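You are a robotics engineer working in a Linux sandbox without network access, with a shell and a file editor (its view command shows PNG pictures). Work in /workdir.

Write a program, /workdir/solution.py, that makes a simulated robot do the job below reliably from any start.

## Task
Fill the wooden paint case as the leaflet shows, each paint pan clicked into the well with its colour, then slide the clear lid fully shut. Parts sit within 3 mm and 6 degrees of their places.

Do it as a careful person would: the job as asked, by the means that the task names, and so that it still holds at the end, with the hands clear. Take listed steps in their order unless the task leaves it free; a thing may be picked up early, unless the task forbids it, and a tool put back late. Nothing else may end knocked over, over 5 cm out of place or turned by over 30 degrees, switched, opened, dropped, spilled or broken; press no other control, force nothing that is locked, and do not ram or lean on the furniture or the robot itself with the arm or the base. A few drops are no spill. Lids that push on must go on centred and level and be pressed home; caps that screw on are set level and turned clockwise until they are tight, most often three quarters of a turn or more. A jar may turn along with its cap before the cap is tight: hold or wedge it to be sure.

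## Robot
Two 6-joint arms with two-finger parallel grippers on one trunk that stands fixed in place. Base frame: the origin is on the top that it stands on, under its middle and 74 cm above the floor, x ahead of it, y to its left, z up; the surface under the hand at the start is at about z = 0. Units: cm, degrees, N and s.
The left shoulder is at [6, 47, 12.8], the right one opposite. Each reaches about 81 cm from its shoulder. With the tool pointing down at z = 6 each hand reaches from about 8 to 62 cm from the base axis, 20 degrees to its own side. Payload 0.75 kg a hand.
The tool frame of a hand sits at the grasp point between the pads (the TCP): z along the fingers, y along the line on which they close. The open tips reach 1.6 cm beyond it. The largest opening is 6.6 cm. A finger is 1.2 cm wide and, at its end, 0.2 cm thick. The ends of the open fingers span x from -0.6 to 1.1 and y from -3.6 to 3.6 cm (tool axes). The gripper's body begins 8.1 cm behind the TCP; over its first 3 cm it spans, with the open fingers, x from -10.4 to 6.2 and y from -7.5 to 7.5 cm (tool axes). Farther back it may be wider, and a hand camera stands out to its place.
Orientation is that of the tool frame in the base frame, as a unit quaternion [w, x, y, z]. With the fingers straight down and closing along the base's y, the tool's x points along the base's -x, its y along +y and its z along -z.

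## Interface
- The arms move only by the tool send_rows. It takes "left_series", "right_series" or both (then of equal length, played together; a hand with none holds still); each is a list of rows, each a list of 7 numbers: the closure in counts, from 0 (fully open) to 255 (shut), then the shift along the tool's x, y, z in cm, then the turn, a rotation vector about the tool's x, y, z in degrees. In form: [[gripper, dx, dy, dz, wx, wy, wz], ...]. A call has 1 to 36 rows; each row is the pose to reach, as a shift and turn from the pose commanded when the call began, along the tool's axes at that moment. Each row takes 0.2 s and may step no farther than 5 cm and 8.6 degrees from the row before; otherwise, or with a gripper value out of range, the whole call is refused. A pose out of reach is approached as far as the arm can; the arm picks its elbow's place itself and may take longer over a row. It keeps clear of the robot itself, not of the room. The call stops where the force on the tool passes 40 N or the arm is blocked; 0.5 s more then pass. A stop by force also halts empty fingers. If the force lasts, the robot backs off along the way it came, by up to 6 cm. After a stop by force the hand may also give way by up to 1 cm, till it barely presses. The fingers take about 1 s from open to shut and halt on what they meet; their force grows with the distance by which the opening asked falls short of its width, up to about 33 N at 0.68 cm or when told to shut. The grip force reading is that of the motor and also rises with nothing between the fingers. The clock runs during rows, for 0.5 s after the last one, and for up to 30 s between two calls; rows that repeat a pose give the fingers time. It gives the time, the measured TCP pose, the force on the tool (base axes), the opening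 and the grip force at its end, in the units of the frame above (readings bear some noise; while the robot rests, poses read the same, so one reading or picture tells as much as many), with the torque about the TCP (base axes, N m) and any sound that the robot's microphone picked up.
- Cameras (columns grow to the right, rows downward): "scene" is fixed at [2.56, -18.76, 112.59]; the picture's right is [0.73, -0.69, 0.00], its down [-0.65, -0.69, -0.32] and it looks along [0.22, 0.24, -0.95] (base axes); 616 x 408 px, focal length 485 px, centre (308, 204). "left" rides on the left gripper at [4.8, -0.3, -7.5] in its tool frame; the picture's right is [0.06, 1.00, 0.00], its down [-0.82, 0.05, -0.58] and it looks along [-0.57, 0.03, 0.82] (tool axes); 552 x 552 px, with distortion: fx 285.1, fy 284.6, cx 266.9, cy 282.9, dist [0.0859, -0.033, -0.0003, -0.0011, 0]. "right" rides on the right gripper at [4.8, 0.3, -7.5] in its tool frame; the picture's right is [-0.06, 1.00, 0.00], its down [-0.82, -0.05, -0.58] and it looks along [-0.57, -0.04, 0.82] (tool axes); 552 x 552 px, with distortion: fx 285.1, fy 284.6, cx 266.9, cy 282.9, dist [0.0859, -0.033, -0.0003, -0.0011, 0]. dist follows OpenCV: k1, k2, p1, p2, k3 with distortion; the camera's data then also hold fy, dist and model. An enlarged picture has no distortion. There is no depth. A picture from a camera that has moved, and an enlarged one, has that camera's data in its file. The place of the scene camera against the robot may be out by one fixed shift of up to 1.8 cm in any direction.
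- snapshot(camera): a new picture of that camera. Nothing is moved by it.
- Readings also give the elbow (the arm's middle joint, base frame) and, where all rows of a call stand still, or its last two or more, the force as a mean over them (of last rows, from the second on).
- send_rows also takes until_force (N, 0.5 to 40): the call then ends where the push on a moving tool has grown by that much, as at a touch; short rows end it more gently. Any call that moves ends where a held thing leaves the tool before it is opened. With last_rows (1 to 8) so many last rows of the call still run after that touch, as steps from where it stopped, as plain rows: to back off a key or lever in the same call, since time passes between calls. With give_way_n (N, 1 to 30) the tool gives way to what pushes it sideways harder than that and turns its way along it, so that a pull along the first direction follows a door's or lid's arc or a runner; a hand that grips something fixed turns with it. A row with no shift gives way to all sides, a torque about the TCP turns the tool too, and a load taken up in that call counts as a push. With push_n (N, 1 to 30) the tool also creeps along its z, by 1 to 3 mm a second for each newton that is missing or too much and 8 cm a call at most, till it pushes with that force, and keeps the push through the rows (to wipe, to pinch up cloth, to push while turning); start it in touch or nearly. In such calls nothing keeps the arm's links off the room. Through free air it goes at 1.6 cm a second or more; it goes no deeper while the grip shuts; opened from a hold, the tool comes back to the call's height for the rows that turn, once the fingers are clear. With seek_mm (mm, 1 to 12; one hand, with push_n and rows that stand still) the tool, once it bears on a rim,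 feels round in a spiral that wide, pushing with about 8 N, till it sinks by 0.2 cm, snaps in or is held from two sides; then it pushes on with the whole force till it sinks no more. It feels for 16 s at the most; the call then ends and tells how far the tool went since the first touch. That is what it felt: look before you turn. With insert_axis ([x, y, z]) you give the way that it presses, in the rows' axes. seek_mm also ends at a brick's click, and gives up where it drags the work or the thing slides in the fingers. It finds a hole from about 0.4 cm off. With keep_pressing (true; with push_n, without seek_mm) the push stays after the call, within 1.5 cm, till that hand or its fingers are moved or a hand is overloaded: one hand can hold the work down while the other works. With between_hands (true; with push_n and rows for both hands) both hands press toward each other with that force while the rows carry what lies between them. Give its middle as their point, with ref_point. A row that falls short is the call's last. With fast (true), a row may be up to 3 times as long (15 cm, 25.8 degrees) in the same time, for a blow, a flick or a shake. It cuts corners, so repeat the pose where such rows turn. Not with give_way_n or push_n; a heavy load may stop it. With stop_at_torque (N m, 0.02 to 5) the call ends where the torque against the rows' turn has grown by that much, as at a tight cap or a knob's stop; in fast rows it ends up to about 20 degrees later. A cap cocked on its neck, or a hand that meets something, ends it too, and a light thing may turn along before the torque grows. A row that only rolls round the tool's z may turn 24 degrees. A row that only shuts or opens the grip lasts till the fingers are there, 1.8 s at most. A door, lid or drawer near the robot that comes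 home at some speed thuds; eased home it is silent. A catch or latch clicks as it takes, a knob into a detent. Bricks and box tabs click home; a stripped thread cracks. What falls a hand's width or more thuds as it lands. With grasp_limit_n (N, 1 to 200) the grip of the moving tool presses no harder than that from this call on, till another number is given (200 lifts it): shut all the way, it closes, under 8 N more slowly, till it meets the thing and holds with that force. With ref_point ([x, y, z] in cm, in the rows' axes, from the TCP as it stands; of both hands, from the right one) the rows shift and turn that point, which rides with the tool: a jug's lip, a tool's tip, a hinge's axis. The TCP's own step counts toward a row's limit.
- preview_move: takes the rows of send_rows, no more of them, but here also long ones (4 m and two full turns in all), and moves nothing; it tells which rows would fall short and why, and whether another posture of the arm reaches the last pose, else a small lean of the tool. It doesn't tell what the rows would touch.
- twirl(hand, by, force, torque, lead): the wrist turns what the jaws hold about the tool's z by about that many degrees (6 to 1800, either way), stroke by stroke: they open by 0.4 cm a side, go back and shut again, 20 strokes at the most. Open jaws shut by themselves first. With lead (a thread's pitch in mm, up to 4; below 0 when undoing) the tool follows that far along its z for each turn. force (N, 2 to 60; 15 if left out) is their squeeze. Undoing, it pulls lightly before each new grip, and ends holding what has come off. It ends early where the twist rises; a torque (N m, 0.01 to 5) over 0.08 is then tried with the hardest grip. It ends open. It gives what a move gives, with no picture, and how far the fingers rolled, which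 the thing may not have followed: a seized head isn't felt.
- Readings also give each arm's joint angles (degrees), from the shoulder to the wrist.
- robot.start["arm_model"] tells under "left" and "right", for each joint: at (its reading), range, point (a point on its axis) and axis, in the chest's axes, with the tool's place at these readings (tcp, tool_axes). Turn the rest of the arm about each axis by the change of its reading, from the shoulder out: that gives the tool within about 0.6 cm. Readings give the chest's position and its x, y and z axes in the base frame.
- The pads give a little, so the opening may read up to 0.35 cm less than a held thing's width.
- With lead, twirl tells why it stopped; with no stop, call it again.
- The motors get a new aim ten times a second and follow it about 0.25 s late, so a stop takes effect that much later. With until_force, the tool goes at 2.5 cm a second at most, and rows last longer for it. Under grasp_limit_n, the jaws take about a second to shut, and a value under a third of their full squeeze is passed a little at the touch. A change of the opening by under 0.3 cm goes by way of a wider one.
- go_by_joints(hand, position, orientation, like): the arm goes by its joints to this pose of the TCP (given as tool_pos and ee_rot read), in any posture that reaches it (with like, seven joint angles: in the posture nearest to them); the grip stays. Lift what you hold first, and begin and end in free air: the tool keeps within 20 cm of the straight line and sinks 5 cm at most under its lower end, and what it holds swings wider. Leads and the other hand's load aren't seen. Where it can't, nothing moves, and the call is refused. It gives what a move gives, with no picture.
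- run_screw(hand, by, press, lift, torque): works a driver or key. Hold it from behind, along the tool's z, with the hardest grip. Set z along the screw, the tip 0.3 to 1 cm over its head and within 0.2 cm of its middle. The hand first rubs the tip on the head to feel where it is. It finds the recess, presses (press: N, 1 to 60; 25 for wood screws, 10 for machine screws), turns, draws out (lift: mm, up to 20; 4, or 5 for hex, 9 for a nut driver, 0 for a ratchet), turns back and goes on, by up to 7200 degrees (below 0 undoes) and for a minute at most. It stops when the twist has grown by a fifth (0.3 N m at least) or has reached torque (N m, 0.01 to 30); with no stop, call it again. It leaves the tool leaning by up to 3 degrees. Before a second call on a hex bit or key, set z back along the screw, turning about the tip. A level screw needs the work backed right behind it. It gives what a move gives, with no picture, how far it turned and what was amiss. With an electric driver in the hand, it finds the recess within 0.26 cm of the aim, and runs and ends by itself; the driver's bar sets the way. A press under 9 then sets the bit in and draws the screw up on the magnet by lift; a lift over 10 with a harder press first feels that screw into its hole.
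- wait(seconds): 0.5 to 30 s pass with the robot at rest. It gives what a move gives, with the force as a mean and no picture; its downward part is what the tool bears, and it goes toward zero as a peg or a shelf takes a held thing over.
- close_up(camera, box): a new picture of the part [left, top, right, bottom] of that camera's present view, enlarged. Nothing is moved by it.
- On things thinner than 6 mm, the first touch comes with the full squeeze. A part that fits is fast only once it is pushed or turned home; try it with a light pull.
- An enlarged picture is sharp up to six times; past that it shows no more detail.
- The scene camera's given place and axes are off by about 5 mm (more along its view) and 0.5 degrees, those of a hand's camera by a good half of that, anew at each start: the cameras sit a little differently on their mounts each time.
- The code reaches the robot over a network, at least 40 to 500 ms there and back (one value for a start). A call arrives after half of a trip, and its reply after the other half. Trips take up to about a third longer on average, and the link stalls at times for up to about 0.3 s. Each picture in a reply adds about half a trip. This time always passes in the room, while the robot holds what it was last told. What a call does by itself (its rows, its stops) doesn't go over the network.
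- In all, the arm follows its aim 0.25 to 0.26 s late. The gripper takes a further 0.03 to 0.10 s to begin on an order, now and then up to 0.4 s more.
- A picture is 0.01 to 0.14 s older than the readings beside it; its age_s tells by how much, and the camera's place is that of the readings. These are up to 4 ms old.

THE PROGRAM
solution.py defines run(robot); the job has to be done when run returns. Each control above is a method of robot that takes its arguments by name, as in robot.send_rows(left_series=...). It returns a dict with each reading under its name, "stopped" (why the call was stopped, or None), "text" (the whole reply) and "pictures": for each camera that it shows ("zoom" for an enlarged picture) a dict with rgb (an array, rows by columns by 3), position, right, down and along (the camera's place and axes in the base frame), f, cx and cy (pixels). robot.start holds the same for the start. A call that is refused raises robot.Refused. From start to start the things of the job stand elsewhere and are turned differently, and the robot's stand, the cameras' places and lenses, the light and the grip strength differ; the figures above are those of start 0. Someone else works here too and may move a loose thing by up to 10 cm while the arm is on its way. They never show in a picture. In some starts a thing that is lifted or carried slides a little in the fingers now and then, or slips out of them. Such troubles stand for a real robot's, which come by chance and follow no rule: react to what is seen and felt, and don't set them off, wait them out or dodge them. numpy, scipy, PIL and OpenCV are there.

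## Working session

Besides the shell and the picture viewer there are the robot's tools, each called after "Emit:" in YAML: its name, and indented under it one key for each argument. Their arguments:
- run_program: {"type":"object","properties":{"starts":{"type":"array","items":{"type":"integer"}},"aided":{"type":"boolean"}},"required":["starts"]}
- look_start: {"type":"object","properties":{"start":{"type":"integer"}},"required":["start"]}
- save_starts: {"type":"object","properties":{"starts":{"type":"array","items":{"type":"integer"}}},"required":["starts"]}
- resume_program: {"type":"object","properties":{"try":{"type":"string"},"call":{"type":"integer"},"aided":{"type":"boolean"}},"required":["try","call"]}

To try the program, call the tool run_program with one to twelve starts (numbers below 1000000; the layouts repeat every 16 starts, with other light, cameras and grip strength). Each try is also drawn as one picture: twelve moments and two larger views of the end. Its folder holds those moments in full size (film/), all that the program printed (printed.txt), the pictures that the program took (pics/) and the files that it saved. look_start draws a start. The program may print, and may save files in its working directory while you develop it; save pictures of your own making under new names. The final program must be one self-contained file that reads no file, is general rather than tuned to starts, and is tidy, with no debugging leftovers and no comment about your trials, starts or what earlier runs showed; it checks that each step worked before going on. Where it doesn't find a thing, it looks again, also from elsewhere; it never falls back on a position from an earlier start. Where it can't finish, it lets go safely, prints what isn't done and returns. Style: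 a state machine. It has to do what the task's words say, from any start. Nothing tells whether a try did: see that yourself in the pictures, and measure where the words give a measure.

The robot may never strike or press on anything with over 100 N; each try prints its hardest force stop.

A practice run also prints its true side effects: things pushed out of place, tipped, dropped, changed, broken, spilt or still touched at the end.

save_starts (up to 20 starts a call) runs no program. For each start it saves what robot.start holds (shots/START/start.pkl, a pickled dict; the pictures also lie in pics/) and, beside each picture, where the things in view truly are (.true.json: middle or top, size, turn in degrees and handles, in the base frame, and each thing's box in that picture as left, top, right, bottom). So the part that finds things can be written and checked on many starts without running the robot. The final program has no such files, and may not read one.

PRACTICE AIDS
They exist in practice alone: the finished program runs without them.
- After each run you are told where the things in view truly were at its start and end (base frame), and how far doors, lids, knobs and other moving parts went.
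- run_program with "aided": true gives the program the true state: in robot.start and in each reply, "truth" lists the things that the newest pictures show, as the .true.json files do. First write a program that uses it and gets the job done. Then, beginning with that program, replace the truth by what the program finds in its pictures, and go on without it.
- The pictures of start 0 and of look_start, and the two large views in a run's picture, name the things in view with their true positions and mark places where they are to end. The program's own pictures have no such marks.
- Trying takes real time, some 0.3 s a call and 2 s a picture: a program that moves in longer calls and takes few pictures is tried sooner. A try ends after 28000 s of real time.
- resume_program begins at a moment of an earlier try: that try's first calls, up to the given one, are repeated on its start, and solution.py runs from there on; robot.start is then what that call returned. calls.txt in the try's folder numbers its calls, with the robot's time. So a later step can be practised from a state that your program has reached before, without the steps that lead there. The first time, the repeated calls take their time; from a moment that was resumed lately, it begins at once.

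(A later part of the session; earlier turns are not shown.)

```bash
cd /workdir; cat src/20_view.py src/30_shapes.py
```

```text
# ---------------------------------------------------------------------------------------------
# Pictures and edge fitting
# ---------------------------------------------------------------------------------------------

TABLE_TINT = np.array([1.07, 1.0, 0.82])
PAINT = dict(red=(2, 9, 0.6), orange=(22, 8, 0.66), yellow=(44, 8, 0.66),
             green=(131, 30, 0.36), blue=(222, 18, 0.45), purple=(277, 22, 0.36))
PINK = (350, 14, 0.3)

# What grows across an edge, toward its inside, as weights on red, green and blue.
BRIGHT, DARK, ANY = (0.34, 0.33, 0.33), (-0.34, -0.33, -0.33), (0, 0, 0)
TINT = dict(red=(1, -0.5, -0.5), orange=(1, 0, -1), yellow=(0.5, 0.5, -1),
            green=(-0.8, 1, -0.2), blue=(-0.8, -0.2, 1), purple=(0.3, -1, 0.7))

Blob = namedtuple("Blob", "colour pixel outline")
Fit = namedtuple("Fit", "pose score count weight")


def camera_pose(picture):
    u, _, v = np.linalg.svd(np.array([picture["right"], picture["down"], picture["along"]]).T)
    return pose(picture["position"], u @ v)


def segment(a, b, inward, contrast, spacing=0.4):
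    """Samples along a straight edge: place, direction, way to the inside, contrast."""
    a, b = np.array(a, float), np.array(b, float)
    n = max(2, round(norm(b - a) / spacing))
    places = a + ((np.arange(n) + 0.7) / (n + 0.4))[:, None] * (b - a)
    return np.c_[places, np.tile(np.r_[(b - a) / norm(b - a), inward, contrast], (n, 1))]


def rectangle(xs, ys, z, contrast, spacing=0.4, corner=0.0):
    edges = []
    for k, s in ((0, 1), (1, -1)):
        edges.append(segment((xs[0] + corner, ys[k], z), (xs[1] - corner, ys[k], z), (0, s, 0),
                             contrast, spacing))
        edges.append(segment((xs[k], ys[0] + corner, z), (xs[k], ys[1] - corner, z), (s, 0, 0),
                             contrast, spacing))
    return np.concatenate(edges)


def circle(centre, radius, z, contrast, n=24):
    out = ring(1, 0, n)
    return np.c_[ring(radius, z, n, centre), np.cross(UP, out), -out, np.tile(contrast, (n, 1))]


def silhouette(points, eye, contrast, spacing=0.2):
    """Samples along the outline that a convex cloud of points shows to the eye."""
    middle = points.mean(axis=0)
    along = (middle - eye) / norm(middle - eye)
    across = np.linalg.svd(along[None])[2][1:]
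    seen = (points - eye) @ across.T / np.maximum((points - eye) @ along, 0.1)[:, None]
    loop = points[cv2.convexHull(seen.astype(np.float32), returnPoints=False)[:, 0]]
    loop = np.r_[loop, loop[:1]]
    length = np.cumsum(np.r_[0, norm(np.diff(loop, axis=0), axis=1)])
    marks = np.arange(spacing / 2, length[-1], spacing)
    k = np.searchsorted(length, marks) - 1
    direction = (loop[k + 1] - loop[k]) / (length[k + 1] - length[k])[:, None]
    places = loop[k] + direction * (marks - length[k])[:, None]
    return np.c_[places, direction, middle - places, np.tile(contrast, (len(k), 1))]


def moved(T, edges):
    return np.c_[apply(T, edges[:, :3]), edges[:, 3:6] @ T[:3, :3].T, edges[:, 6:9] @ T[:3, :3].T, edges[:, 9:]]


def white_balance(rgb):
    """Gains that give the table, which fills most of the picture, its usual tint."""
    pixels = rgb[:240:3, ::3].reshape(-1, 3).astype(float)
    light = pixels.max(axis=1)
    plain = pixels[(light > 90) & (light < 250) & (pixels.min(axis=1) > 0.6 * light)]
    return TABLE_TINT / np.median(plain / plain[:, 1:2], axis=0) if len(plain) > 500 else np.ones(3)


class View:
    """A picture of a hand camera, with the joints at which it was taken."""

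    def __init__(self, arm, picture):
        self.arm, self.q, self.width = arm, arm.q.copy(), arm.width
        self.rgb, self.gains = picture["rgb"], (arm.balance / 255).astype(np.float32)
        self.focal = np.array([picture["f"], picture.get("fy", picture["f"])], float)
        self.centre = np.array([picture["cx"], picture["cy"]], float) - 0.5
        self.lens = np.array(picture.get("dist", np.zeros(5)), float)
        self.size = np.array(self.rgb.shape[1::-1])
        self.place()

    @property
    @lru_cache(maxsize=1)
    def smooth(self):
        return cv2.GaussianBlur(self.rgb * self.gains, (0, 0), 0.7)

    @property
    @lru_cache(maxsize=1)
    def hsv(self):
        return cv2.cvtColor(self.smooth, cv2.COLOR_RGB2HSV)

    def place(self):
        """Put the camera and the fingers where the arm's present calibration has them."""
        self.pose, self.tool = self.arm.camera(self.q), self.arm.forward(self.q)
        self.back, self.eye = inv(self.pose), self.pose[:3, 3]
        self.hand = [solid.at(self.tool) for solid in finger_solids(self.width)]

    def from_joints(self, q):
        """What the camera would have in view at other joint angles, with the fingers open."""
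        other = copy.copy(self)
        other.q, other.width = q, WIDEST
        other.place()
        return other

    def project(self, points):
        c = apply(self.back, points)
        x, y = (c[:, :2] / np.maximum(c[:, 2:], 1e-3)).T
        k1, k2, p1, p2, k3 = self.lens
        r = np.minimum(x * x + y * y, 2.2)
        gain = 1 + r * (k1 + r * (k2 + r * k3))
        x, y = np.clip(x, -9, 9), np.clip(y, -9, 9)
        bent = np.c_[x * gain + 2 * p1 * x * y + p2 * (r + 2 * x * x),
                     y * gain + 2 * p2 * x * y + p1 * (r + 2 * y * y)]
        return bent * self.focal + self.centre

    def on_plane(self, pixels, z):
        """Where the pixels' rays meet the level plane at height z."""
        plain = ((np.reshape(pixels, (-1, 1, 2)) - self.centre) / self.focal).astype(float)
        plain = cv2.undistortPoints(plain, np.eye(3), self.lens)[:, 0]
        rays = np.c_[plain, np.ones(len(plain))] @ self.pose[:3, :3].T
        reach = (z - self.eye[2]) / np.minimum(rays[:, 2], -1e-3)
        return self.eye + rays * np.where(reach > 0, reach, 1e4)[:, None]

    def sees(self, points, covers=(), margin=0.1, border=3):
        """Which points lie in the picture, hidden neither by the fingers nor by the covers."""
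        pixels = self.project(points)
        seen = np.all((pixels > border) & (pixels < self.size - 1 - border), axis=1)
        for solids, grown in ((self.hand, 0.12), (covers, margin)):
            for solid in solids:
                seen &= ~solid.hides(points, self.eye, grown)
        return seen

    def sample(self, pixels):
        pixels = pixels.astype(np.float32)
        return cv2.remap(self.smooth, pixels[..., 0], pixels[..., 1], cv2.INTER_LINEAR,
                         borderMode=cv2.BORDER_REPLICATE)

    def mask(self, hue, spread, saturation):
        h, s, v = self.hsv.transpose(2, 0, 1)
        return (np.abs(wrap(h - hue)) < spread) & (s > saturation) & (v > 0.13)

    @staticmethod
    def patches(mask, colour=None, least=12):
        outlines = cv2.findContours(mask.astype(np.uint8), cv2.RETR_EXTERNAL, cv2.CHAIN_APPROX_NONE)[0]
        blobs = []
        for outline in outlines:
            m = cv2.moments(outline)
            if m["m00"] >= least:
                blobs.append(Blob(colour, np.array([m["m10"], m["m01"]]) / m["m00"], outline[:, 0]))
        return blobs

    def paint_blobs(self, least=12):
        return [blob for colour in PAINT for blob in self.patches(self.mask(*PAINT[colour]), colour, least)]

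    def footprint(self, blob, z):
        """Middle, length, width and direction of a blob, were it to lie at height z."""
        points = self.on_plane(blob.outline, z)[:, :2].astype(np.float32)
        middle, (a, b), angle = cv2.minAreaRect(points)
        return np.array(middle), max(a, b), min(a, b), angle if a >= b else angle + 90

    def find_edges(self, pixels, normals, contrast, reach):
        """Search along the normals for each edge: its distance and whether there is one."""
        steps = np.arange(-reach - 0.5, reach + 0.6, 0.5)
        profile = self.sample(pixels[:, None] + steps[:, None] * normals[:, None])
        slope = (profile[:, 2:] - profile[:, :-2]) / (profile.mean(axis=(1, 2))[:, None, None] + 0.08)
        steps = steps[1:-1]
        signed = np.einsum("nsc,nc->ns", slope, contrast)
        strength = np.where(contrast.any(axis=1)[:, None], signed, norm(slope, axis=2) * 0.6)
        peaks = np.zeros_like(strength)
        inner = strength[:, 1:-1]
        peaks[:, 1:-1] = inner * ((inner >= strength[:, :-2]) & (inner >= strength[:, 2:]))
        k = np.clip((np.sqrt(np.maximum(peaks, 0)) * (1 - 0.5 * (steps / reach) ** 2)).argmax(axis=1),
                    1, len(steps) - 2)
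        rows = np.arange(len(k))
        a, b, c = strength[rows, k - 1], strength[rows, k], strength[rows, k + 1]
        fine = np.clip(0.5 * (a - c) / np.minimum(a - 2 * b + c, -1e-9), -0.5, 0.5)
        return steps[k] + 0.5 * fine, peaks[rows, k] > 0.025

    def fit(self, edges_for, start, sigma, reach=8.0, covers=(), frame=None):
        """Fit an edge model, beginning at the pose start.

        sigma tells how far the pose may be from start, as shift and turn in the given frame.
        The score is the share of the visible samples that have an edge where the model has one.
        """
        frame = start if frame is None else frame
        rest = inv(frame) @ start
        prior = np.diag(1 / np.square(sigma))
        x, T = np.zeros(6), start
        stages = [reach] + [r for r in (14, 9, 6, 4, 2.5) if r < reach] + [2.0, 2.0]
        for stage in stages:
            edges = edges_for(apply(inv(T), self.eye))
            edges = edges[self.sees(apply(T, edges[:, :3]), covers)]
            if len(edges) < 8:
                return Fit(start, 0.0, 0, np.zeros((6, 6)))
            points = edges[:, :3]
            pixels = self.project(apply(T, points))
            along = self.project(apply(T, points + 0.01 * edges[:, 3:6])) - pixels
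            inside = self.project(apply(T, points + 0.01 * edges[:, 6:9])) - pixels
            normals = along[:, ::-1] * [-1, 1] / (norm(along, axis=1)[:, None] + 1e-12)
            normals *= np.where((normals * inside).sum(axis=1) < 0, -1, 1)[:, None]
            offset, found = self.find_edges(pixels, normals, edges[:, 9:], stage)
            slopes = np.array([((self.project(apply(frame @ twist(x + d) @ rest, points)) - pixels)
                                * normals).sum(axis=1) * 1e3 for d in 1e-3 * np.eye(6)]).T
            step = np.zeros(6)
            for scale in (0.7, 0.5, 0.35, 0.25, 0.25):
                weight = found / (1 + ((offset - slopes @ step) / (scale * stage)) ** 2)
                weighted = slopes.T * weight
                step = np.linalg.solve(weighted @ slopes + prior, weighted @ offset - prior @ x)
            x += step
            T = frame @ twist(x) @ rest
        good = found & (np.abs(offset - slopes @ step) < 1.0)
        return Fit(T, good.mean(), int(good.sum()), weighted @ slopes)

    def find_outline(self, edges, floor, covers):
        """Level poses, up to half a turn, at which a flat edge model matches the picture."""
        scale, span, tint = 5.0, min(1.2 * self.eye[2], 40.0), edges[0, 9:]
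        middle = self.eye[:2] + 0.3 * self.eye[2] * self.pose[:2, 2]
        axis = np.arange(-span, span, 1 / scale)
        grid = np.dstack([*np.meshgrid(middle[0] + axis, middle[1] + axis),
                          np.full((len(axis),) * 2, floor + edges[0, 2])])
        coarse = grid[2::4, 2::4]
        seen = self.sees(coarse.reshape(-1, 3), covers).reshape(coarse.shape[:2]).astype(np.float32)
        pixels = self.project(grid.reshape(-1, 3)).reshape(*grid.shape[:2], 2)
        shade = np.log(self.sample(pixels) + 0.03) @ tint.astype(np.float32)
        slopes = np.array(np.gradient(shade)[::-1])
        slopes *= cv2.resize(cv2.erode(seen, None), shade.shape) / (norm(slopes, axis=0) + 0.03)
        half = int(norm(edges[:, :2], axis=1).max() * scale) + 3
        guesses = []
        for yaw in np.linspace(0, 180, int(half * 1.5), endpoint=False):
            R = turn(z=yaw)
            columns, rows = (edges[:, :3] @ R[:2].T * scale + half).round().astype(int).T
            match = 0
            for slope, inward in zip(slopes, R[:2] @ edges[:, 6:9].T * np.sign(edges[:, 9:] @ tint)):
                template = np.zeros((2 * half + 1,) * 2, np.float32)
                np.add.at(template, (rows, columns), inward / len(edges))
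                match = match + cv2.filter2D(slope, -1, template, borderType=cv2.BORDER_CONSTANT)
            _, best, _, (column, row) = cv2.minMaxLoc(match)
            guesses.append((best, flat(*grid[row, column, :2], yaw, floor)))
        guesses.sort(key=lambda guess: -guess[0])
        return [(match, T) for k, (match, T) in enumerate(guesses)
                if all(apart(T, better) > 2 for _, better in guesses[:k])]

    def constellation(self, marks, slack):
        """Level poses at which coloured discs (colour, x, y, z, radius) match the paint blobs."""
        blobs = self.paint_blobs(least=5)
        pairs = []
        for k, (colour, x, y, z, radius) in enumerate(marks):
            for blob in (b for b in blobs if b.colour == colour):
                place = self.on_plane(blob.pixel, z)[0]
                size = math.sqrt(cv2.contourArea(blob.outline) / np.pi) + 0.5
                if 0.5 < size * apply(self.back, place)[2] / self.focal[0] / radius < 1.5:
                    pairs.append((k, complex(x, y), complex(*place[:2])))
        if len(pairs) < 3:
            return []
        mark, model, seen = map(np.array, zip(*pairs))
        guesses = {}
        for i, j in itertools.combinations(range(len(pairs)), 2):
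            if abs(model[j] - model[i]) < 1:
                continue
            spin = (seen[j] - seen[i]) / (model[j] - model[i])
            if abs(abs(spin) - 1) > slack:
                continue
            error = np.abs(seen[i] + spin * (model - model[i]) - seen)
            hits = np.flatnonzero(error < 0.3 + 2.5 * slack)
            if len(set(mark[hits])) >= 3:
                a, b = model[hits], seen[hits]
                spin = np.vdot(a - a.mean(), b - b.mean())
                origin = b.mean() - a.mean() * spin / abs(spin)
                guesses[tuple(hits)] = (len(set(mark[hits])),
                                        flat(origin.real, origin.imag, np.angle(spin, deg=True)))
        return sorted(guesses.values(), key=lambda guess: -guess[0])


# ---------------------------------------------------------------------------------------------
# The things.  Each has its origin under its middle; the case's x points to its open end.
# ---------------------------------------------------------------------------------------------

WELL_FLOOR, TRAY_TOP, GROOVE_FLOOR, CASE_TOP = 1.75, 2.2, 3.4, 4.3
LIPS_END = 10.1
WELLS = dict(red=(2.7, 4.4), orange=(-2.3, 4.4), yellow=(-7.3, 4.4),
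             green=(2.7, -0.6), blue=(-2.3, -0.6), purple=(-7.3, -0.6))
RECESSES = dict(palette=((5.625, 9.775), (-2.475, 6.275)), eraser=((5.325, 9.675), (-5.975, -3.825)),
                brush=((-9.95, 4.35), (-5.6, -4.2)))
CASE_WALLS = [box((-11.5, 10.1), (7.6, 8.6), (0, CASE_TOP)), box((-11.5, 10.1), (-8.6, -7.6), (0, CASE_TOP)),
              box((-11.5, -10.5), (-8.6, 8.6), (0, CASE_TOP)), box((10.5, 11.5), (-8.6, 8.6), (0, GROOVE_FLOOR))]
TRAY = box((-10.5, 10.5), (-7.6, 7.6), (0, TRAY_TOP))
CASE_BLOCK = box((-11.5, 11.5), (-8.6, 8.6), (0, CASE_TOP))
PAINT_RADIUS, PAINT_LEVEL = 1.44, 1.5
LID_TOP, KNOB_X = 0.3, 10.0


def rounded_block(length, width, height, corner, bevel):
    """Points on a block with round upright corners and bevelled upper and lower edges."""
    points = []
    for a in np.radians([0, 30, 60, 90]):
        radius, rise = corner - bevel * (1 - math.cos(a)), bevel * (1 - math.sin(a))
        for z in (rise, height - rise):
            arc = ring(radius, z, 24)
            arc[:, :2] += np.sign(arc[:, :2].round(9)) * [length / 2 - corner, width / 2 - corner]
            points.append(arc)
    return np.concatenate(points)


PAN_SKIN = np.r_[ring(1.6, 0.0, 64), ring(1.6, 1.5, 64)]
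ERASER_SKIN = rounded_block(4.2, 2.0, 1.5, 0.2, 0.15)
PALETTE_SKIN = rounded_block(4.0, 8.6, 1.5, 0.5, 0.08)
BRUSH_SKIN = np.concatenate([ring(r, x, 24)[:, [2, 0, 1]] + (0, 0, 0.6)
                             for x, r in ((-3.65, 0.6), (5.3, 0.6), (6.9, 0.3), (7.0, 0.2))])
BRISTLE_SKIN = np.concatenate([ring(r, x, 12)[:, [2, 0, 1]] + (0, 0, 0.6)
                               for x, r in ((-7.0, 0.03), (-6.4, 0.33), (-5.8, 0.42), (-5.4, 0.38))])
KNOB_SKIN = rounded_block(1.6, 5.6, 1.8, 0.15, 0.1) + (KNOB_X, 0, LID_TOP)
KNOB = box((KNOB_X - 0.8, KNOB_X + 0.8), (-2.8, 2.8), (0, 2.1))


def pan_edges(colour):
    return lambda eye: circle((0, 0), PAINT_RADIUS, PAINT_LEVEL, TINT[colour], 48)


def whole_pan_edges(colour):
    def edges(eye):
        outline, facing = silhouette(PAN_SKIN, eye, ANY), eye[2] - PAINT_LEVEL > 0.2 * norm(eye)
        return np.r_[outline, pan_edges(colour)(eye)] if facing else outline
    return edges


def eraser_edges(eye):
    return silhouette(ERASER_SKIN, eye, (1, -1, 0))


def brush_edges(eye):
    handle, bristles = silhouette(BRUSH_SKIN, eye, TINT["red"]), silhouette(BRISTLE_SKIN, eye, ANY)
    ferrule = circle((0, 0), 0.6, -3.65, TINT["red"], 20)[:, [2, 0, 1, 5, 3, 4, 6, 7, 8, 9, 10, 11]]
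    ferrule[:, 6:9] = (1, 0, 0)
    ferrule = ferrule[ferrule[:, 1:3] @ (eye[1:] - (0, 0.6)) > 0.25 * norm(eye[1:])]
    ferrule[:, 2] += 0.6
    return np.r_[handle[handle[:, 0] > -3.6], ferrule, bristles[bristles[:, 0] < -5.45]]


PALETTE_RIM = np.concatenate([rectangle((-1.72, 1.72), ys, 1.5, DARK, 0.2, 0.3)
                              for ys in ((-4.02, -0.15), (0.15, 4.02))])
LID_FRAME = np.r_[rectangle((-9.63, 10.27), (-7.16, 7.16), LID_TOP, TINT["blue"], 0.3, 0.5),
                  rectangle((-9.31, 9.97), (-6.86, 6.86), LID_TOP, -np.array(TINT["blue"]), 0.3, 0.4)]


def palette_edges(eye):
    return np.r_[PALETTE_RIM, silhouette(PALETTE_SKIN, eye, ANY, 0.3)]


def lid_edges(eye):
    frame = LID_FRAME[~KNOB.hides(LID_FRAME[:, :3], eye, 0.1)]
    return np.r_[frame, silhouette(KNOB_SKIN, eye, TINT["orange"], 0.2)]


def case_edges(eye, filled):
    sunk = []
    for colour, well in WELLS.items():
        if colour in filled:
            sunk.append(circle(well, PAINT_RADIUS, WELL_FLOOR + PAINT_LEVEL, DARK, 32))
        else:
            sunk += [circle(well, 0.9, WELL_FLOOR, TINT[colour]), circle(well, 1.66, TRAY_TOP, DARK)]
    sunk += [rectangle(*sides, TRAY_TOP, DARK, 0.3) for name, sides in RECESSES.items() if name not in filled]
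    sunk = np.concatenate([*sunk, rectangle((-10.5, 10.5), (-7.6, 7.6), TRAY_TOP, TINT["blue"], corner=0.3)])
    for wall in CASE_WALLS:
        sunk = sunk[~wall.hides(sunk[:, :3], eye, -0.02)]
    rim = []
    for s, top in ((1, GROOVE_FLOOR), (-1, CASE_TOP)):
        rim += [segment((s * 10.5, -7.6, top), (s * 10.5, 7.6, top), (s, 0, 0), BRIGHT),
                segment((-10.5, s * 7.6, CASE_TOP), (10.1, s * 7.6, CASE_TOP), (0, s, 0), BRIGHT)]
        # A wall's outer edge stands out only where the wall's outer face is not in view.
        if s * eye[0] < 11.5:
            rim.append(segment((s * 11.5, -7.6, top), (s * 11.5, 7.6, top), (-s, 0, 0), ANY))
        if s * eye[1] < 8.6:
            rim.append(segment((-11.5, s * 8.6, CASE_TOP), (10.1, s * 8.6, CASE_TOP), (0, -s, 0), ANY))
    return np.concatenate([sunk, *rim])


def finger_edges(eye):
    lines = (((-0.15, 1.65), (0.82, 1.65), (0, -1)), ((-0.15, 1.65), (-0.68, -1.9), (1, 0)),
             ((0.84, 1.65), (1.32, 0.2), (-1, 0)))
    return np.concatenate([segment((a[0], y, a[1]), (b[0], y, b[1]), (inward[0], 0, inward[1]), DARK, 0.1)
                           for a, b, inward in lines for y in (-WIDEST / 2, WIDEST / 2)])


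def case_solids(case):
    return [solid.at(case) for solid in (*CASE_WALLS, TRAY)]


def case_marks(filled):
    return [(colour, *well, WELL_FLOOR + PAINT_LEVEL, PAINT_RADIUS) if colour in filled
            else (colour, *well, WELL_FLOOR, 0.9) for colour, well in WELLS.items()]


# A grip: its place, the direction in which the fingers close, its width, the fingertips' height.
Grip = namedtuple("Grip", "x y closing width tips")
# period: the turn after which the part looks the same.  seat: its pose in the case.
Part = namedtuple("Part", "edges solids grips period seat")
PARTS = {colour: Part(pan_edges(colour), [Solid(PAN_SKIN[::4])], [Grip(0, 0, 90, 3.2, 0.75)], 15,
                      flat(*well, z=WELL_FLOOR)) for colour, well in WELLS.items()}
PARTS["palette"] = Part(palette_edges, [box((-2, 2), (-4.3, 4.3), (0, 1.5))],
                        [Grip(0, 0, 90, 0.3, 0.6), Grip(0, 0, 0, 4.0, 0.7)], 180, flat(7.7, 1.9, z=WELL_FLOOR))
PARTS["eraser"] = Part(eraser_edges, [box((-2.1, 2.1), (-1, 1), (0, 1.5))],
                       [Grip(0, 0, 90, 2.0, 0.7), Grip(0, 0, 0, 4.2, 0.7)], 180, flat(7.5, -4.9, z=WELL_FLOOR))
PARTS["brush"] = Part(brush_edges, [box((-7, 7), (-0.6, 0.6), (0, 1.2))],
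                      [Grip(1.5, 0, 90, 1.2, 0.28), Grip(-0.8, 0, 90, 1.2, 0.28)], 360, flat(-2.8, -4.9, z=1.9))
PARTS["lid"] = Part(lid_edges, [box((-11, 11), (-8, 8), (0, LID_TOP)), KNOB],
                    [Grip(KNOB_X, 0, 0, 1.6, 0.55)], 360, flat(0.45, 0, z=GROOVE_FLOOR))

# A part that has fallen over counts as a shape of its own.  A quarter turn, which brings its x up,
# makes it the next shape; TURNS gives that shape and its frame.
SHAPES, TURNS = dict(PARTS), {}
POSTURES = {name: [name] for name in PARTS}


def add_posture(part, posture, edges, depth, height, grip, period, spin=0):
    name, after = f"{part} {posture}", POSTURES[part][-1]
    frame = pose((-depth / 2, 0, height / 2), turn(y=90)) @ flat(0, 0, spin)
    upright = frame @ TURNS[after][1] if after in TURNS else frame
    SHAPES[name] = Part(lambda eye: moved(upright, edges(apply(inv(upright), eye))),
                        [solid.at(upright) for solid in PARTS[part].solids], [grip], period, None)
    TURNS[name] = after, frame
    POSTURES[part].append(name)


for paint in WELLS:
    add_posture(paint, "on its side", whole_pan_edges(paint), 1.5, 3.2, Grip(0.33, 0, 90, 3.2, 0.8), 360)
    add_posture(paint, "upside down", whole_pan_edges(paint), 3.2, 1.5, Grip(0, 0, 90, 3.2, 0.3), 15)
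add_posture("eraser", "on its side", eraser_edges, 1.5, 2.0, Grip(0.33, 0, 90, 4.2, 0.3), 180, spin=90)

CASE_GRIPS = [Grip(-11, 1.9, 0, 1.0, 2.7), Grip(0.2, 8.1, 90, 1.0, 2.7), Grip(0.2, -8.1, 90, 1.0, 2.7)]
LID_NOSE = np.array([-11.0, 0.0, 0.0])
LID_ENTRY = flat(21.9, 0, z=GROOVE_FLOOR)  # the lid with its nose on the ledge of the open end

LEAFLET = Solid(np.r_[corners((-21, 21), (-9.9, 9.7), (0,)), corners((-21, 21), (5.2, 6.0), (26.5,))])
LEAFLET_MARKS = [(colour, x, y, z, 0.6) for colours, xs, y, z in (
    (PAINT, (-6.43, -3.83, -1.15, 3.57, 6.28, 8.97), 3.52, 23.32),
    (("yellow", "orange", "red"), (12.2, 14.16, 16.13), -5.5, 7.53),
    (("purple", "blue", "green"), (12.2, 14.16, 16.13), -6.48, 5.82)) for colour, x in zip(colours, xs)]
CARTON = box((-7.5, 7.5), (-10, 10), (0, 13))
CARDBOARD = (32, 12, 0.42)
ARM_BASE = [post(8.0, 0, 17)]
MAST = [post(5.3, 0, 5), post(3.6, 5, 10), post(2.0, 10, 110)]
```

```bash
cd /workdir; cat -n src/40_find.py src/50_plan.py | sed 's/^ *//' | cut -f2- | head -470
```

```text
# ---------------------------------------------------------------------------------------------
# Finding things in a picture
# ---------------------------------------------------------------------------------------------

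LEVEL = [0.8, 0.8, 0.06, 0.2, 0.2, 6]
ASKEW = [0.8, 0.8, 0.4, 8, 8, 6]


def guesses_for(view, name, floor, covers):
    """Rough poses of a part, were it to stand at height floor."""
    if name == "palette":
        return [T for match, T in view.find_outline(PALETTE_RIM, floor, covers)[:3] if match > 0.3]
    if name == "lid":
        found = [T for match, T in view.find_outline(LID_FRAME, floor, covers)[:2] if match > 0.2]
        return found + [T @ flat(0.65, 0, 180) for T in found]
    colour, z, lengths, widths = dict(
        eraser=(PINK, 1.0, (3.4, 6.2), (1.5, 4.2)),
        brush=(PAINT["red"], 0.6, (7.5, 12.5), (0.6, 2.2))).get(
        name, (PAINT.get(name), PAINT_LEVEL, (2.2, 3.7), (1.7, 3.5)))
    guesses = []
    for blob in view.patches(view.mask(*colour), least=40):
        middle, length, width, yaw = view.footprint(blob, floor + z)
        if lengths[0] < length < lengths[1] and widths[0] < width < widths[1]:
            T = flat(*middle, yaw, floor)
            if name == "brush":
                guesses += [T @ flat(0, 0, flip) @ flat(-1.65, 0) for flip in (0, 180)]
            else:
                guesses += [T, T @ flat(0, 0, 90)] if name == "eraser" else [T]
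    return guesses


def spot(view, name, covers, floor=0.0):
    """The best fit of a part that stands on the table, or lies at about the height floor, or None."""
    edges, best = PARTS[name].edges, None
    for guess in guesses_for(view, name, floor, covers):
        distance = norm(guess[:3, 3] - view.eye)
        if distance < 60 and view.sees(apply(guess, edges(apply(inv(guess), view.eye))[:, :3]), covers).mean() > 0.5:
            fit = view.fit(edges, guess, ASKEW if floor else LEVEL, np.clip(200 / distance, 5, 14), covers)
            if fit.score > 0.68 and (best is None or fit.score * fit.count > best.score * best.count):
                best = fit
    return best


def righted(name, T):
    """The level pose that has the part's grip where the pose T has it."""
    grip, level = PARTS[name].grips[0], levelled(T)
    point = (grip.x, grip.y, grip.tips)
    return raised(pose(apply(T, point) - apply(level, point)) @ level, max(0.0, 0.05 - T[2, 3]))


def locate(view, name, scene):
    """Level pose of a part that lies on the table, or else on or against something, or None."""
    fit = spot(view, name, scene.covers())
    if fit:
        return levelled(fit.pose)
    covers = scene.fixtures + ([] if name == "lid" else case_solids(scene.case))
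    fits = list(filter(None, (spot(view, name, covers, floor) for floor in (0.7, TRAY_TOP, GROOVE_FLOOR))))
    return righted(name, max(fits, key=lambda fit: fit.score * fit.count).pose) if fits else None


def seated(view, case, name):
    """Whether the view shows the part in its place in the case."""
    part = PARTS[name]
    seat = case @ part.seat
    covers = [] if name == "lid" else case_solids(case)
    level = view.fit(part.edges, seat, [0.4, 0.3, 0.02, 0.2, 0.2, 3], 8, covers)
    error, rise = untwist(inv(seat) @ level.pose), 0.0
    if name in ("palette", "eraser"):
        tilted = view.fit(part.edges, level.pose, [0.4, 0.3, 0.3, 5, 5, 3], 6, covers)
        points = part.solids[0].points
        rise = (apply(inv(seat) @ tilted.pose, points) - points)[:, 2].max()
    log('seated', name, error, round(level.score, 2), level.count, 'rise', round(rise, 2))  #dev
    return level.score > 0.7 and norm(error[:2]) < 0.25 and abs(error[5]) < 3.5 and rise < 0.22


def spot_leaflet(views):
    """Pose of the leaflet, from the coloured discs printed on it."""
    found = [guess for view in views for guess in view.constellation(LEAFLET_MARKS, 0.12)[:1]
             if guess[0] >= 5]
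    if not found:
        return None
    most = max(hits for hits, _ in found)
    return flat(*np.median([(*T[:2, 3], yaw_of(T)) for hits, T in found if hits >= most - 2], axis=0))


def spot_carton(views, covers):
    """Pose of the stock carton: where its outline covers the most cardboard and the least else."""
    step, maps, seeds = 6, [], []
    for view in views:
        pixels = np.mgrid[:view.size[1]:step, :view.size[0]:step][::-1].reshape(2, -1).T
        places = view.on_plane(pixels, 0.0)
        usable = view.sees(places, covers, 1.0) & (norm(places - view.eye, axis=1) < 120)
        brown = view.mask(*CARDBOARD)[::step, ::step].astype(np.uint8)
        brown = cv2.morphologyEx(brown, cv2.MORPH_OPEN, np.ones((5, 5), np.uint8))
        maps.append(usable.reshape(brown.shape) * (2.0 * brown - 1))
        seeds += list(view.on_plane(pixels, 6.0)[maps[-1].ravel() > 0][::60, :2])

    def match(x):
        total, points = 0, apply(flat(*x), CARTON.points)
        for view, votes in zip(views, maps):
            if apply(view.back, points)[:, 2].min() > 3:
                outline = cv2.convexHull((view.project(points) / step).round().astype(np.int32))
                total += (cv2.fillConvexPoly(np.zeros(votes.shape), outline, 1) * votes).sum()
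        return total

    seeds = [(*seed, 0.0) for seed in seeds if abs(seed[0]) < 75 and abs(seed[1]) < 65]
    if not seeds:
        return None
    best = np.array(max(seeds, key=match))
    for stride in (4, 4, 2, 2, 1, 1, 0.5):
        best = max((best + d * stride for d in corners((-1, 0, 1), (-1, 0, 1), (-3, 0, 3))), key=match)
    return flat(*best) if match(best) > 200 else None


def spot_case(view, filled, expected=None, loose=False, covers=()):
    """The fit of the case, looked for where it is expected and then by its coloured discs."""
    sigma = [1.5, 1.5, 2, 4, 4, 5] if loose else [0.6, 0.6, 0.07, 0.25, 0.25, 3]

    def fit_from(guess, least):
        parts = [solid.at(guess @ PARTS[name].seat).grown(-0.25) for name in filled if name != "lid"
                 for solid in PARTS[name].solids]
        fit = view.fit(lambda eye: case_edges(eye, filled), guess, sigma, 14 if loose else 9,
                       [*covers, *parts])
        return fit if fit.score > 0.62 and fit.count > least else None

    found = None if expected is None else fit_from(expected, 50)
    for _, guess in [] if found else view.constellation(case_marks(filled), 0.25 if loose else 0.08)[:3]:
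        found = found or fit_from(guess, 90)
    return found


# ---------------------------------------------------------------------------------------------
# Calibration
# ---------------------------------------------------------------------------------------------

# A camera's measured pose against the case, or against its own fingers if q is None.
Sighting = namedtuple("Sighting", "arm q camera weight")


def sighting(view, fit, q, floor):
    spread = inv(fit.weight + 1e-3 * np.eye(6)) + np.diag(np.square(floor))
    return Sighting(view.arm, q, inv(fit.pose) @ view.pose, np.linalg.cholesky(inv(spread)).T)


def finger_sighting(view):
    view.hand = []
    fit = view.fit(finger_edges, view.tool, [0.4, 0.4, 0.4, 0.3, 0.3, 0.3], 18)
    view.place()
    return [sighting(view, fit, None, [0.07] * 3 + [1.0] * 3)] if fit.score > 0.6 else []


def calibrate(arms, sightings, case):
    """Fit the arms' calibrations and the pose of the case to the sightings.

    Gives that pose, and for each sighting whether it agrees with the result.
    """
    def errors(x):
        back, cals = inv(flat(*x[:3])), x[3:].reshape(len(arms), -1)
        rows = list(cals / CAL_SIGMA)
        for arm, q, camera, weight in sightings:
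            cal = cals[arms.index(arm)]
            model = arm.mount @ twist(cal[6:12]) if q is None else back @ arm.camera(q, cal)
            rows.append(weight @ untwist(model @ inv(camera)))
        return np.concatenate(rows)

    start = np.concatenate([(*case[:2, 3], yaw_of(case)), *(arm.cal for arm in arms)])
    x = least_squares(errors, least_squares(errors, start, method="lm").x, loss="cauchy", f_scale=3).x
    for arm, cal in zip(arms, x[3:].reshape(len(arms), -1)):
        arm.cal = cal
    misses = norm(errors(x)[len(x) - 3:].reshape(-1, 6), axis=1)
    log('misses', misses.round(0))  #dev
    return flat(*x[:3]), misses < 12


# ---------------------------------------------------------------------------------------------
# Planning
# ---------------------------------------------------------------------------------------------

PAD = np.array([0.2, 0.0, 1.15])
HOVER = 5.0
CLEAR_SIGHT = np.array([-0.2, 0.0, 0.98])  # the middle of what a hand camera sees past the fingers

PITCHES = (0, 12, -12, 24, -24, 35, -35)

# Ways from one pose to another, the shortest first: the least height, the greatest distance from
# the shoulder, and steps aside after the start and before the goal.
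WAYS = [(height, radius, pose(), pose()) for height, radius in
        sorted(itertools.product((0, 8, 10, 13, 18, 24, 30), (99, 50, 43, 36, 28)),
               key=lambda way: way[0] + 0.4 * (55 - min(way[1], 55)))]
WAYS += [(height, radius, *steps) for height, radius in ((8, 99), (13, 50), (24, 43)) for step in ring(10, 0, 8)
         for steps in ((pose(step), pose()), (pose(), pose(step)))]

# hold: pose of the thing in the tool frame.  source: where it lies.  spot: where it is to be put
# on the table, or None if it goes into the case.
Plan = namedtuple("Plan", "thing cost arm pitch hold width opening source spot")


def hold_for(grip, flip, pitch):
    """Pose of a part in the tool frame when it is held by the given grip."""
    lean = math.radians(pitch)
    height = grip.tips + 0.7 * abs(math.sin(lean)) + (FINGERTIP - PAD[2]) * math.cos(lean)
    return inv(tool_down((grip.x, grip.y, height), grip.closing - 90 + flip, pitch) @ pose(-PAD))


def spins_of(name):
    """The turns after which a part looks the same."""
    return [flat(0, 0, spin) for spin in range(0, 360, PARTS[name].period)]


def load_points(solids, hold):
    """Points on the edges of a held part, in the tool frame."""
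    points = []
    for solid in solids:
        low, high = solid.points.min(axis=0), solid.points.max(axis=0)
        axes = [np.linspace(a, b, 2 + int((b - a) / 2.5)) for a, b in zip(low, high)]
        points.append(corners(*axes))
    return apply(hold, np.concatenate(points))


def clearance(points, solids):
    return min(solid.distance(points).min() for solid in solids)


def drag_path(start, end):
    """Poses of the case on its way across the table: it is shifted first and then turned."""
    shift, spin = end[:3, 3] - start[:3, 3], wrap(yaw_of(end) - yaw_of(start))
    shifts = [pose(shift * share) @ start for share in np.linspace(0, 1, 2 + int(norm(shift) / 2))]
    return shifts + [shifts[-1] @ flat(0, 0, a) for a in np.linspace(0, spin, 2 + int(abs(spin) / 6))[1:]]


def tow_path(start, end, hold):
    """Tool poses for dragging the case.  The wall twists between the pads, so the hand turns ahead of it."""
    path = []
    for case in drag_path(start, end):
        T = case @ inv(hold)
        T[:3, :3] = turn(z=np.clip(0.6 * wrap(yaw_of(case) - yaw_of(start)), -12, 12)) @ T[:3, :3]
        path.append(T)
    return path


class Scene:
    """What is known of the table, and the planning of moves in it."""

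    def __init__(self, arms):
        self.arms = arms
        self.case = None
        self.fixtures = MAST + [solid.at(flat(*arm.shoulder[:2])) for arm in arms for solid in ARM_BASE]
        self.loose = {}
        self.filled = set()
        self.failures = Counter()  # of parts, by arm and pitch

    def covers(self):
        return self.fixtures + [CASE_BLOCK.at(self.case)]

    def obstacles(self, arm, without=()):
        solids = [solid.grown(1.0) for solid in self.fixtures]
        if "hand" not in without:
            solids += [solid for other in self.arms if other is not arm for solid in other.solids(other.q)]
        places = dict(self.loose)
        if self.case is not None and "case" not in without:
            solids += [solid.at(self.case) for solid in CASE_WALLS]
            places.update({name: self.case @ PARTS[name].seat for name in self.filled})
        return solids + [solid.at(T) for name, T in places.items() if name not in without
                         for solid in PARTS[name].solids]

    def stance_cost(self, arm, T, hand, solids, least=0.12, rises=(0, 1.5, HOVER)):
        """How awkward it is to come down on the tool pose T; infinite if it cannot be done."""
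        path = [arm.joints(raised(T, rise)) for rise in rises]
        if any(q is None for q in path) or np.abs(path[0] - path[-1]).max() > 60:
            return math.inf
        room = min(clearance(arm.skin(q, hand), solids) for q in path)
        if room < least:
            return math.inf
        elbow, roll, bend = path[-1][2], abs(path[0][5]), min(q[4] for q in path)
        return (4 * max(0, 0.9 - room) + max(0, 55 - elbow) / 12 + max(0, 35 - bend) / 8
                + roll / 300 + max(0, roll - 152) / 4)

    def best_stance(self, arm, hold, places, width, solids):
        hand, back = hand_points(width), inv(hold)
        return min(((self.stance_cost(arm, T @ back, hand, solids), T) for T in places),
                   key=lambda option: option[0])

    def run_in_cost(self, arm, hold):
        """How awkward it is to slide the lid in."""
        hand, solids = hand_points(2.5), self.obstacles(arm, ["case", "lid", "hand"])
        points = load_points(PARTS["lid"].solids, self.case @ LID_ENTRY @ flat(1.5, 0))
        if clearance(points, solids) < 0:
            return math.inf
        return max(self.stance_cost(arm, self.case @ lid @ inv(hold), hand, solids, rises=(0, 2))
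                   for lid in (LID_ENTRY @ flat(1.5, 0), LID_ENTRY @ flat(-10, 0), PARTS["lid"].seat))

    def placing_cost(self, name, arm, hold, width, spot=None):
        """How awkward it is to put a part, held like this, on a spot or into the case."""
        if name == "lid" and spot is None:
            return self.run_in_cost(arm, hold)
        end = self.case @ PARTS[name].seat if spot is None else spot
        return self.best_stance(arm, hold, [end @ spin for spin in spins_of(name)],
                                width + 0.5, self.obstacles(arm, [name, "hand"]))[0]

    def picking(self, name, arm, hold, width, source):
        """How awkward it is to pick a part up like this, with the opening and its turn that suit best."""
        places, solids = [source @ spin for spin in spins_of(name)], self.obstacles(arm, [name, "hand"])
        options = []
        for slack, extra in ((2.0, 0), (1.0, 1)):
            cost, place = self.best_stance(arm, hold, places, width + slack, solids)
            options.append((cost + extra, width + slack, place))
            if cost < 1:
                break
        return min(options, key=lambda option: option[0])

    def ways_to_hold(self, name):
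        """Each arm, pitch, hold and width for a part, with what that choice costs."""
        grips, flips = PARTS[name].grips, (0, 180) if PARTS[name].period == 360 else (0,)
        for grip, pitch, arm, flip in itertools.product(grips, PITCHES, self.arms, flips):
            cost = abs(pitch) / 12 + 0.1 * (pitch < 0) + 1.5 * grips.index(grip)
            cost += 1.5 * self.failures[name, arm.side, pitch]
            yield cost, arm, pitch, hold_for(grip, flip, pitch), grip.width

    def can_place(self, name, most):
        return any(self.placing_cost(name, arm, hold, width) + abs(pitch) / 12 < most
                   for _, arm, pitch, hold, width in self.ways_to_hold(name) if abs(pitch) / 12 < most)

    def can_pick(self, name, most):
        return any(self.picking(name, arm, hold, width, self.loose[name])[0] + abs(pitch) / 12 < most
                   for _, arm, pitch, hold, width in self.ways_to_hold(name) if abs(pitch) / 12 < most)

    def with_case_at(self, case):
        other = copy.copy(self)
        other.case = case
        return other

    def suits(self, name):
        """Whether the case stands where the part goes in easily, and out of the way of its picking."""
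        return self.can_place(name, 2.5) and (self.can_pick(name, 3.5)
                                              or not self.with_case_at(None).can_pick(name, 2))

    def plan(self, name, source, spot=None):
        """The best way for one arm to take a part from source to a spot or into the case, or None."""
        best, least = None, math.inf
        for cost, arm, pitch, hold, width in self.ways_to_hold(name):
            cost += self.placing_cost(name, arm, hold, width, spot) if cost < least else 0
            if cost < least:
                picking, opening, start = self.picking(name, arm, hold, width, source)
                if cost + picking < least:
                    least = cost + picking
                    best = Plan(name, least, arm, pitch, hold, width, opening, start, spot)
        return best

    def free_spots(self, name, near):
        """Level poses at which a part would lie clear of everything else, the nearest first."""
        part, solids = PARTS[name], self.obstacles(None, [name, "hand"]) + [CASE_BLOCK.at(self.case)]
        points = load_points(part.solids, np.eye(4))
        spots = [flat(x, y, yaw) for x in range(16, 50, 4) for y in range(-40, 41, 4)
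                 for yaw in range(0, part.period, 45)]
        for spot in sorted(spots, key=lambda spot: apart(spot, near)):
            if clearance(apply(spot, points), solids) > 2.5:
                yield spot

    def plan_relay(self, name, steepest):
        """A way to take a part to a free spot from which it goes into the case at a small pitch, or None."""
        options = []
        for spot in itertools.islice(self.free_spots(name, flat(28, 0)), 120):
            second = self.plan(name, spot)
            first = second and abs(second.pitch) <= steepest and self.plan(name, self.loose[name], spot)
            if first:
                options.append((first.cost + second.cost, first))
                if options[-1][0] < 2.5 or len(options) > 10:
                    break
        return min(options, key=lambda option: option[0])[1] if options else None

    def plan_drag(self, name):
        """A way to drag the case by a wall toward the nearest pose that suits the part, or None."""
        hand, solids = hand_points(2.4), self.obstacles(None, ["case", "hand"])
        skin = load_points([CASE_BLOCK], np.eye(4))
        room = min(0.5, clearance(apply(self.case, skin), solids) - 0.2)
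        moves = corners(range(-16, 17, 4), range(-16, 17, 4), range(-180, 180, 15))
        for dx, dy, spin in sorted(moves, key=lambda move: norm(move / (5, 5, 30)))[1:]:
            end = pose((dx, dy, 0)) @ self.case @ flat(0, 0, spin)
            if any(clearance(apply(T, skin), solids) < room for T in drag_path(self.case, end)[::-1]):
                continue
            if not all(self.with_case_at(end @ flat(*error)).suits(name)
                       for error in ((0, 0, 0), (1.5, 0, 5), (1.5, 0, -5))):
                continue
            spot, plans = end @ flat(0, 0, np.clip(spin, -45, 45) - spin), []
            for arm, grip, flip, pitch in itertools.product(self.arms, CASE_GRIPS, (0, 180), PITCHES[:3]):
                hold = hold_for(grip, flip, pitch)
                path = tow_path(self.case, spot, hold)
                cost = max(self.stance_cost(arm, T, hand, solids) for T in path)
                if cost < 2 and np.abs(np.diff([arm.joints(T) for T in path], axis=0)).max() < 30:
                    cost += abs(pitch) / 12 + 1.5 * self.failures["case", arm.side, pitch]
                    plans.append(Plan("case", cost, arm, pitch, hold, grip.width, 2.4, self.case, spot))
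            if plans:
                return min(plans, key=lambda plan: plan.cost)
        return None

    def next_move(self, name, may_detour):
        """The plan for a loose part: straight into the case, or first a move that makes that easier."""
        direct, detour = self.plan(name, self.loose[name]), None
        if may_detour and self.loose[name][2, 3] > 0:
            detour = None if direct and name == "lid" else self.plan_relay(name, 90)
        elif may_detour:
            detour = None if self.suits(name) else self.plan_drag(name)
            if not detour and not (direct and abs(direct.pitch) <= 12):
                detour = self.plan_relay(name, 12 if direct else 90)
        return detour or direct

    def viewpoint(self, arm, points, keep_off=()):
        """A tool pose from which the hand camera has a good view of the points, or None."""
        middle, hand, solids = points.mean(axis=0), hand_points(WIDEST), [*self.obstacles(arm), *keep_off]
        covers = self.obstacles(arm, ["case", *PARTS])
        options = []
        for distance, pitch, roll in itertools.product((19, 23, 28), range(-12, 61, 12), range(-135, 136, 45)):
            T = tool_down(middle, arm.heading(middle), pitch) @ flat(0, 0, roll)
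            T = T @ pose(-arm.mount[:3, 3] - distance * CLEAR_SIGHT)
            cost = self.stance_cost(arm, T, hand, solids, least=2.0, rises=(0,))
            if cost < math.inf:
                hidden = 1 - arm.last_view.from_joints(arm.joints(T)).sees(points, covers).mean()
                options.append((10 * hidden + cost + distance / 8 + abs(pitch) / 40, T))
        return min(options, key=lambda option: option[0])[1] if options else None

    def route(self, arm, goal, hand, solids, hold=None):
        """A clear joint path to the goal: up, in and aside if need be, across, and down again."""
        start, end = arm.tool, arm.joints(goal)
        if end is None:
            raise Trouble(f"the {arm.side} hand cannot reach where it has to go")

        def via(T, height, radius):
            out = T[:2, 3] - arm.shoulder[:2]
            return pose((*(out * min(0, radius / norm(out) - 1)), max(0, height - T[2, 3]))) @ T

        def across(A, B):
            first, last = arm.joints(A), arm.joints(B)
            if first is None or last is None:
                return None
            path = []
            for share in np.linspace(0, 1, 2 + int(np.abs(last - first).max() / 3))[1:]:
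                q = first + share * (last - first)
                T = arm.forward(q)
                T[2, 3] = A[2, 3] + share * (B[2, 3] - A[2, 3])
                if hold is not None and 0 < share < 1:
                    up = (T @ hold)[:3, 2]
                    T[:3, :3] = turn(*np.degrees(np.cross(up, UP))) @ T[:3, :3]
                mended = arm.joints(T)
                path.append(mended if mended is not None and np.abs(mended - q).max() < 30 else q)
            return path

        def clear(path, margin):
            return all(clearance(arm.skin(q, hand), solids) > margin for q in path)

        near = [clearance(arm.skin(q, hand), solids) - 0.15 for q in (arm.q, end)]
        for margin in (1.5, np.clip(min(near), 0.2, 1.0)):
            for height, radius, first, last in WAYS:
                A, B = via(start, height, radius), via(goal, height, radius)
                legs = [arm.line(start, A), arm.line(A, first @ A), across(first @ A, last @ B),
                        arm.line(last @ B, B), arm.line(B, goal)]
                bounds = (near[0], near[0], margin, near[1], near[1])
                if all(legs) and all(clear(leg, min(margin, bound)) for leg, bound in zip(legs, bounds)):
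                    return sum(legs, [])
        raise Trouble(f"there is no clear way for the {arm.side} hand")
```

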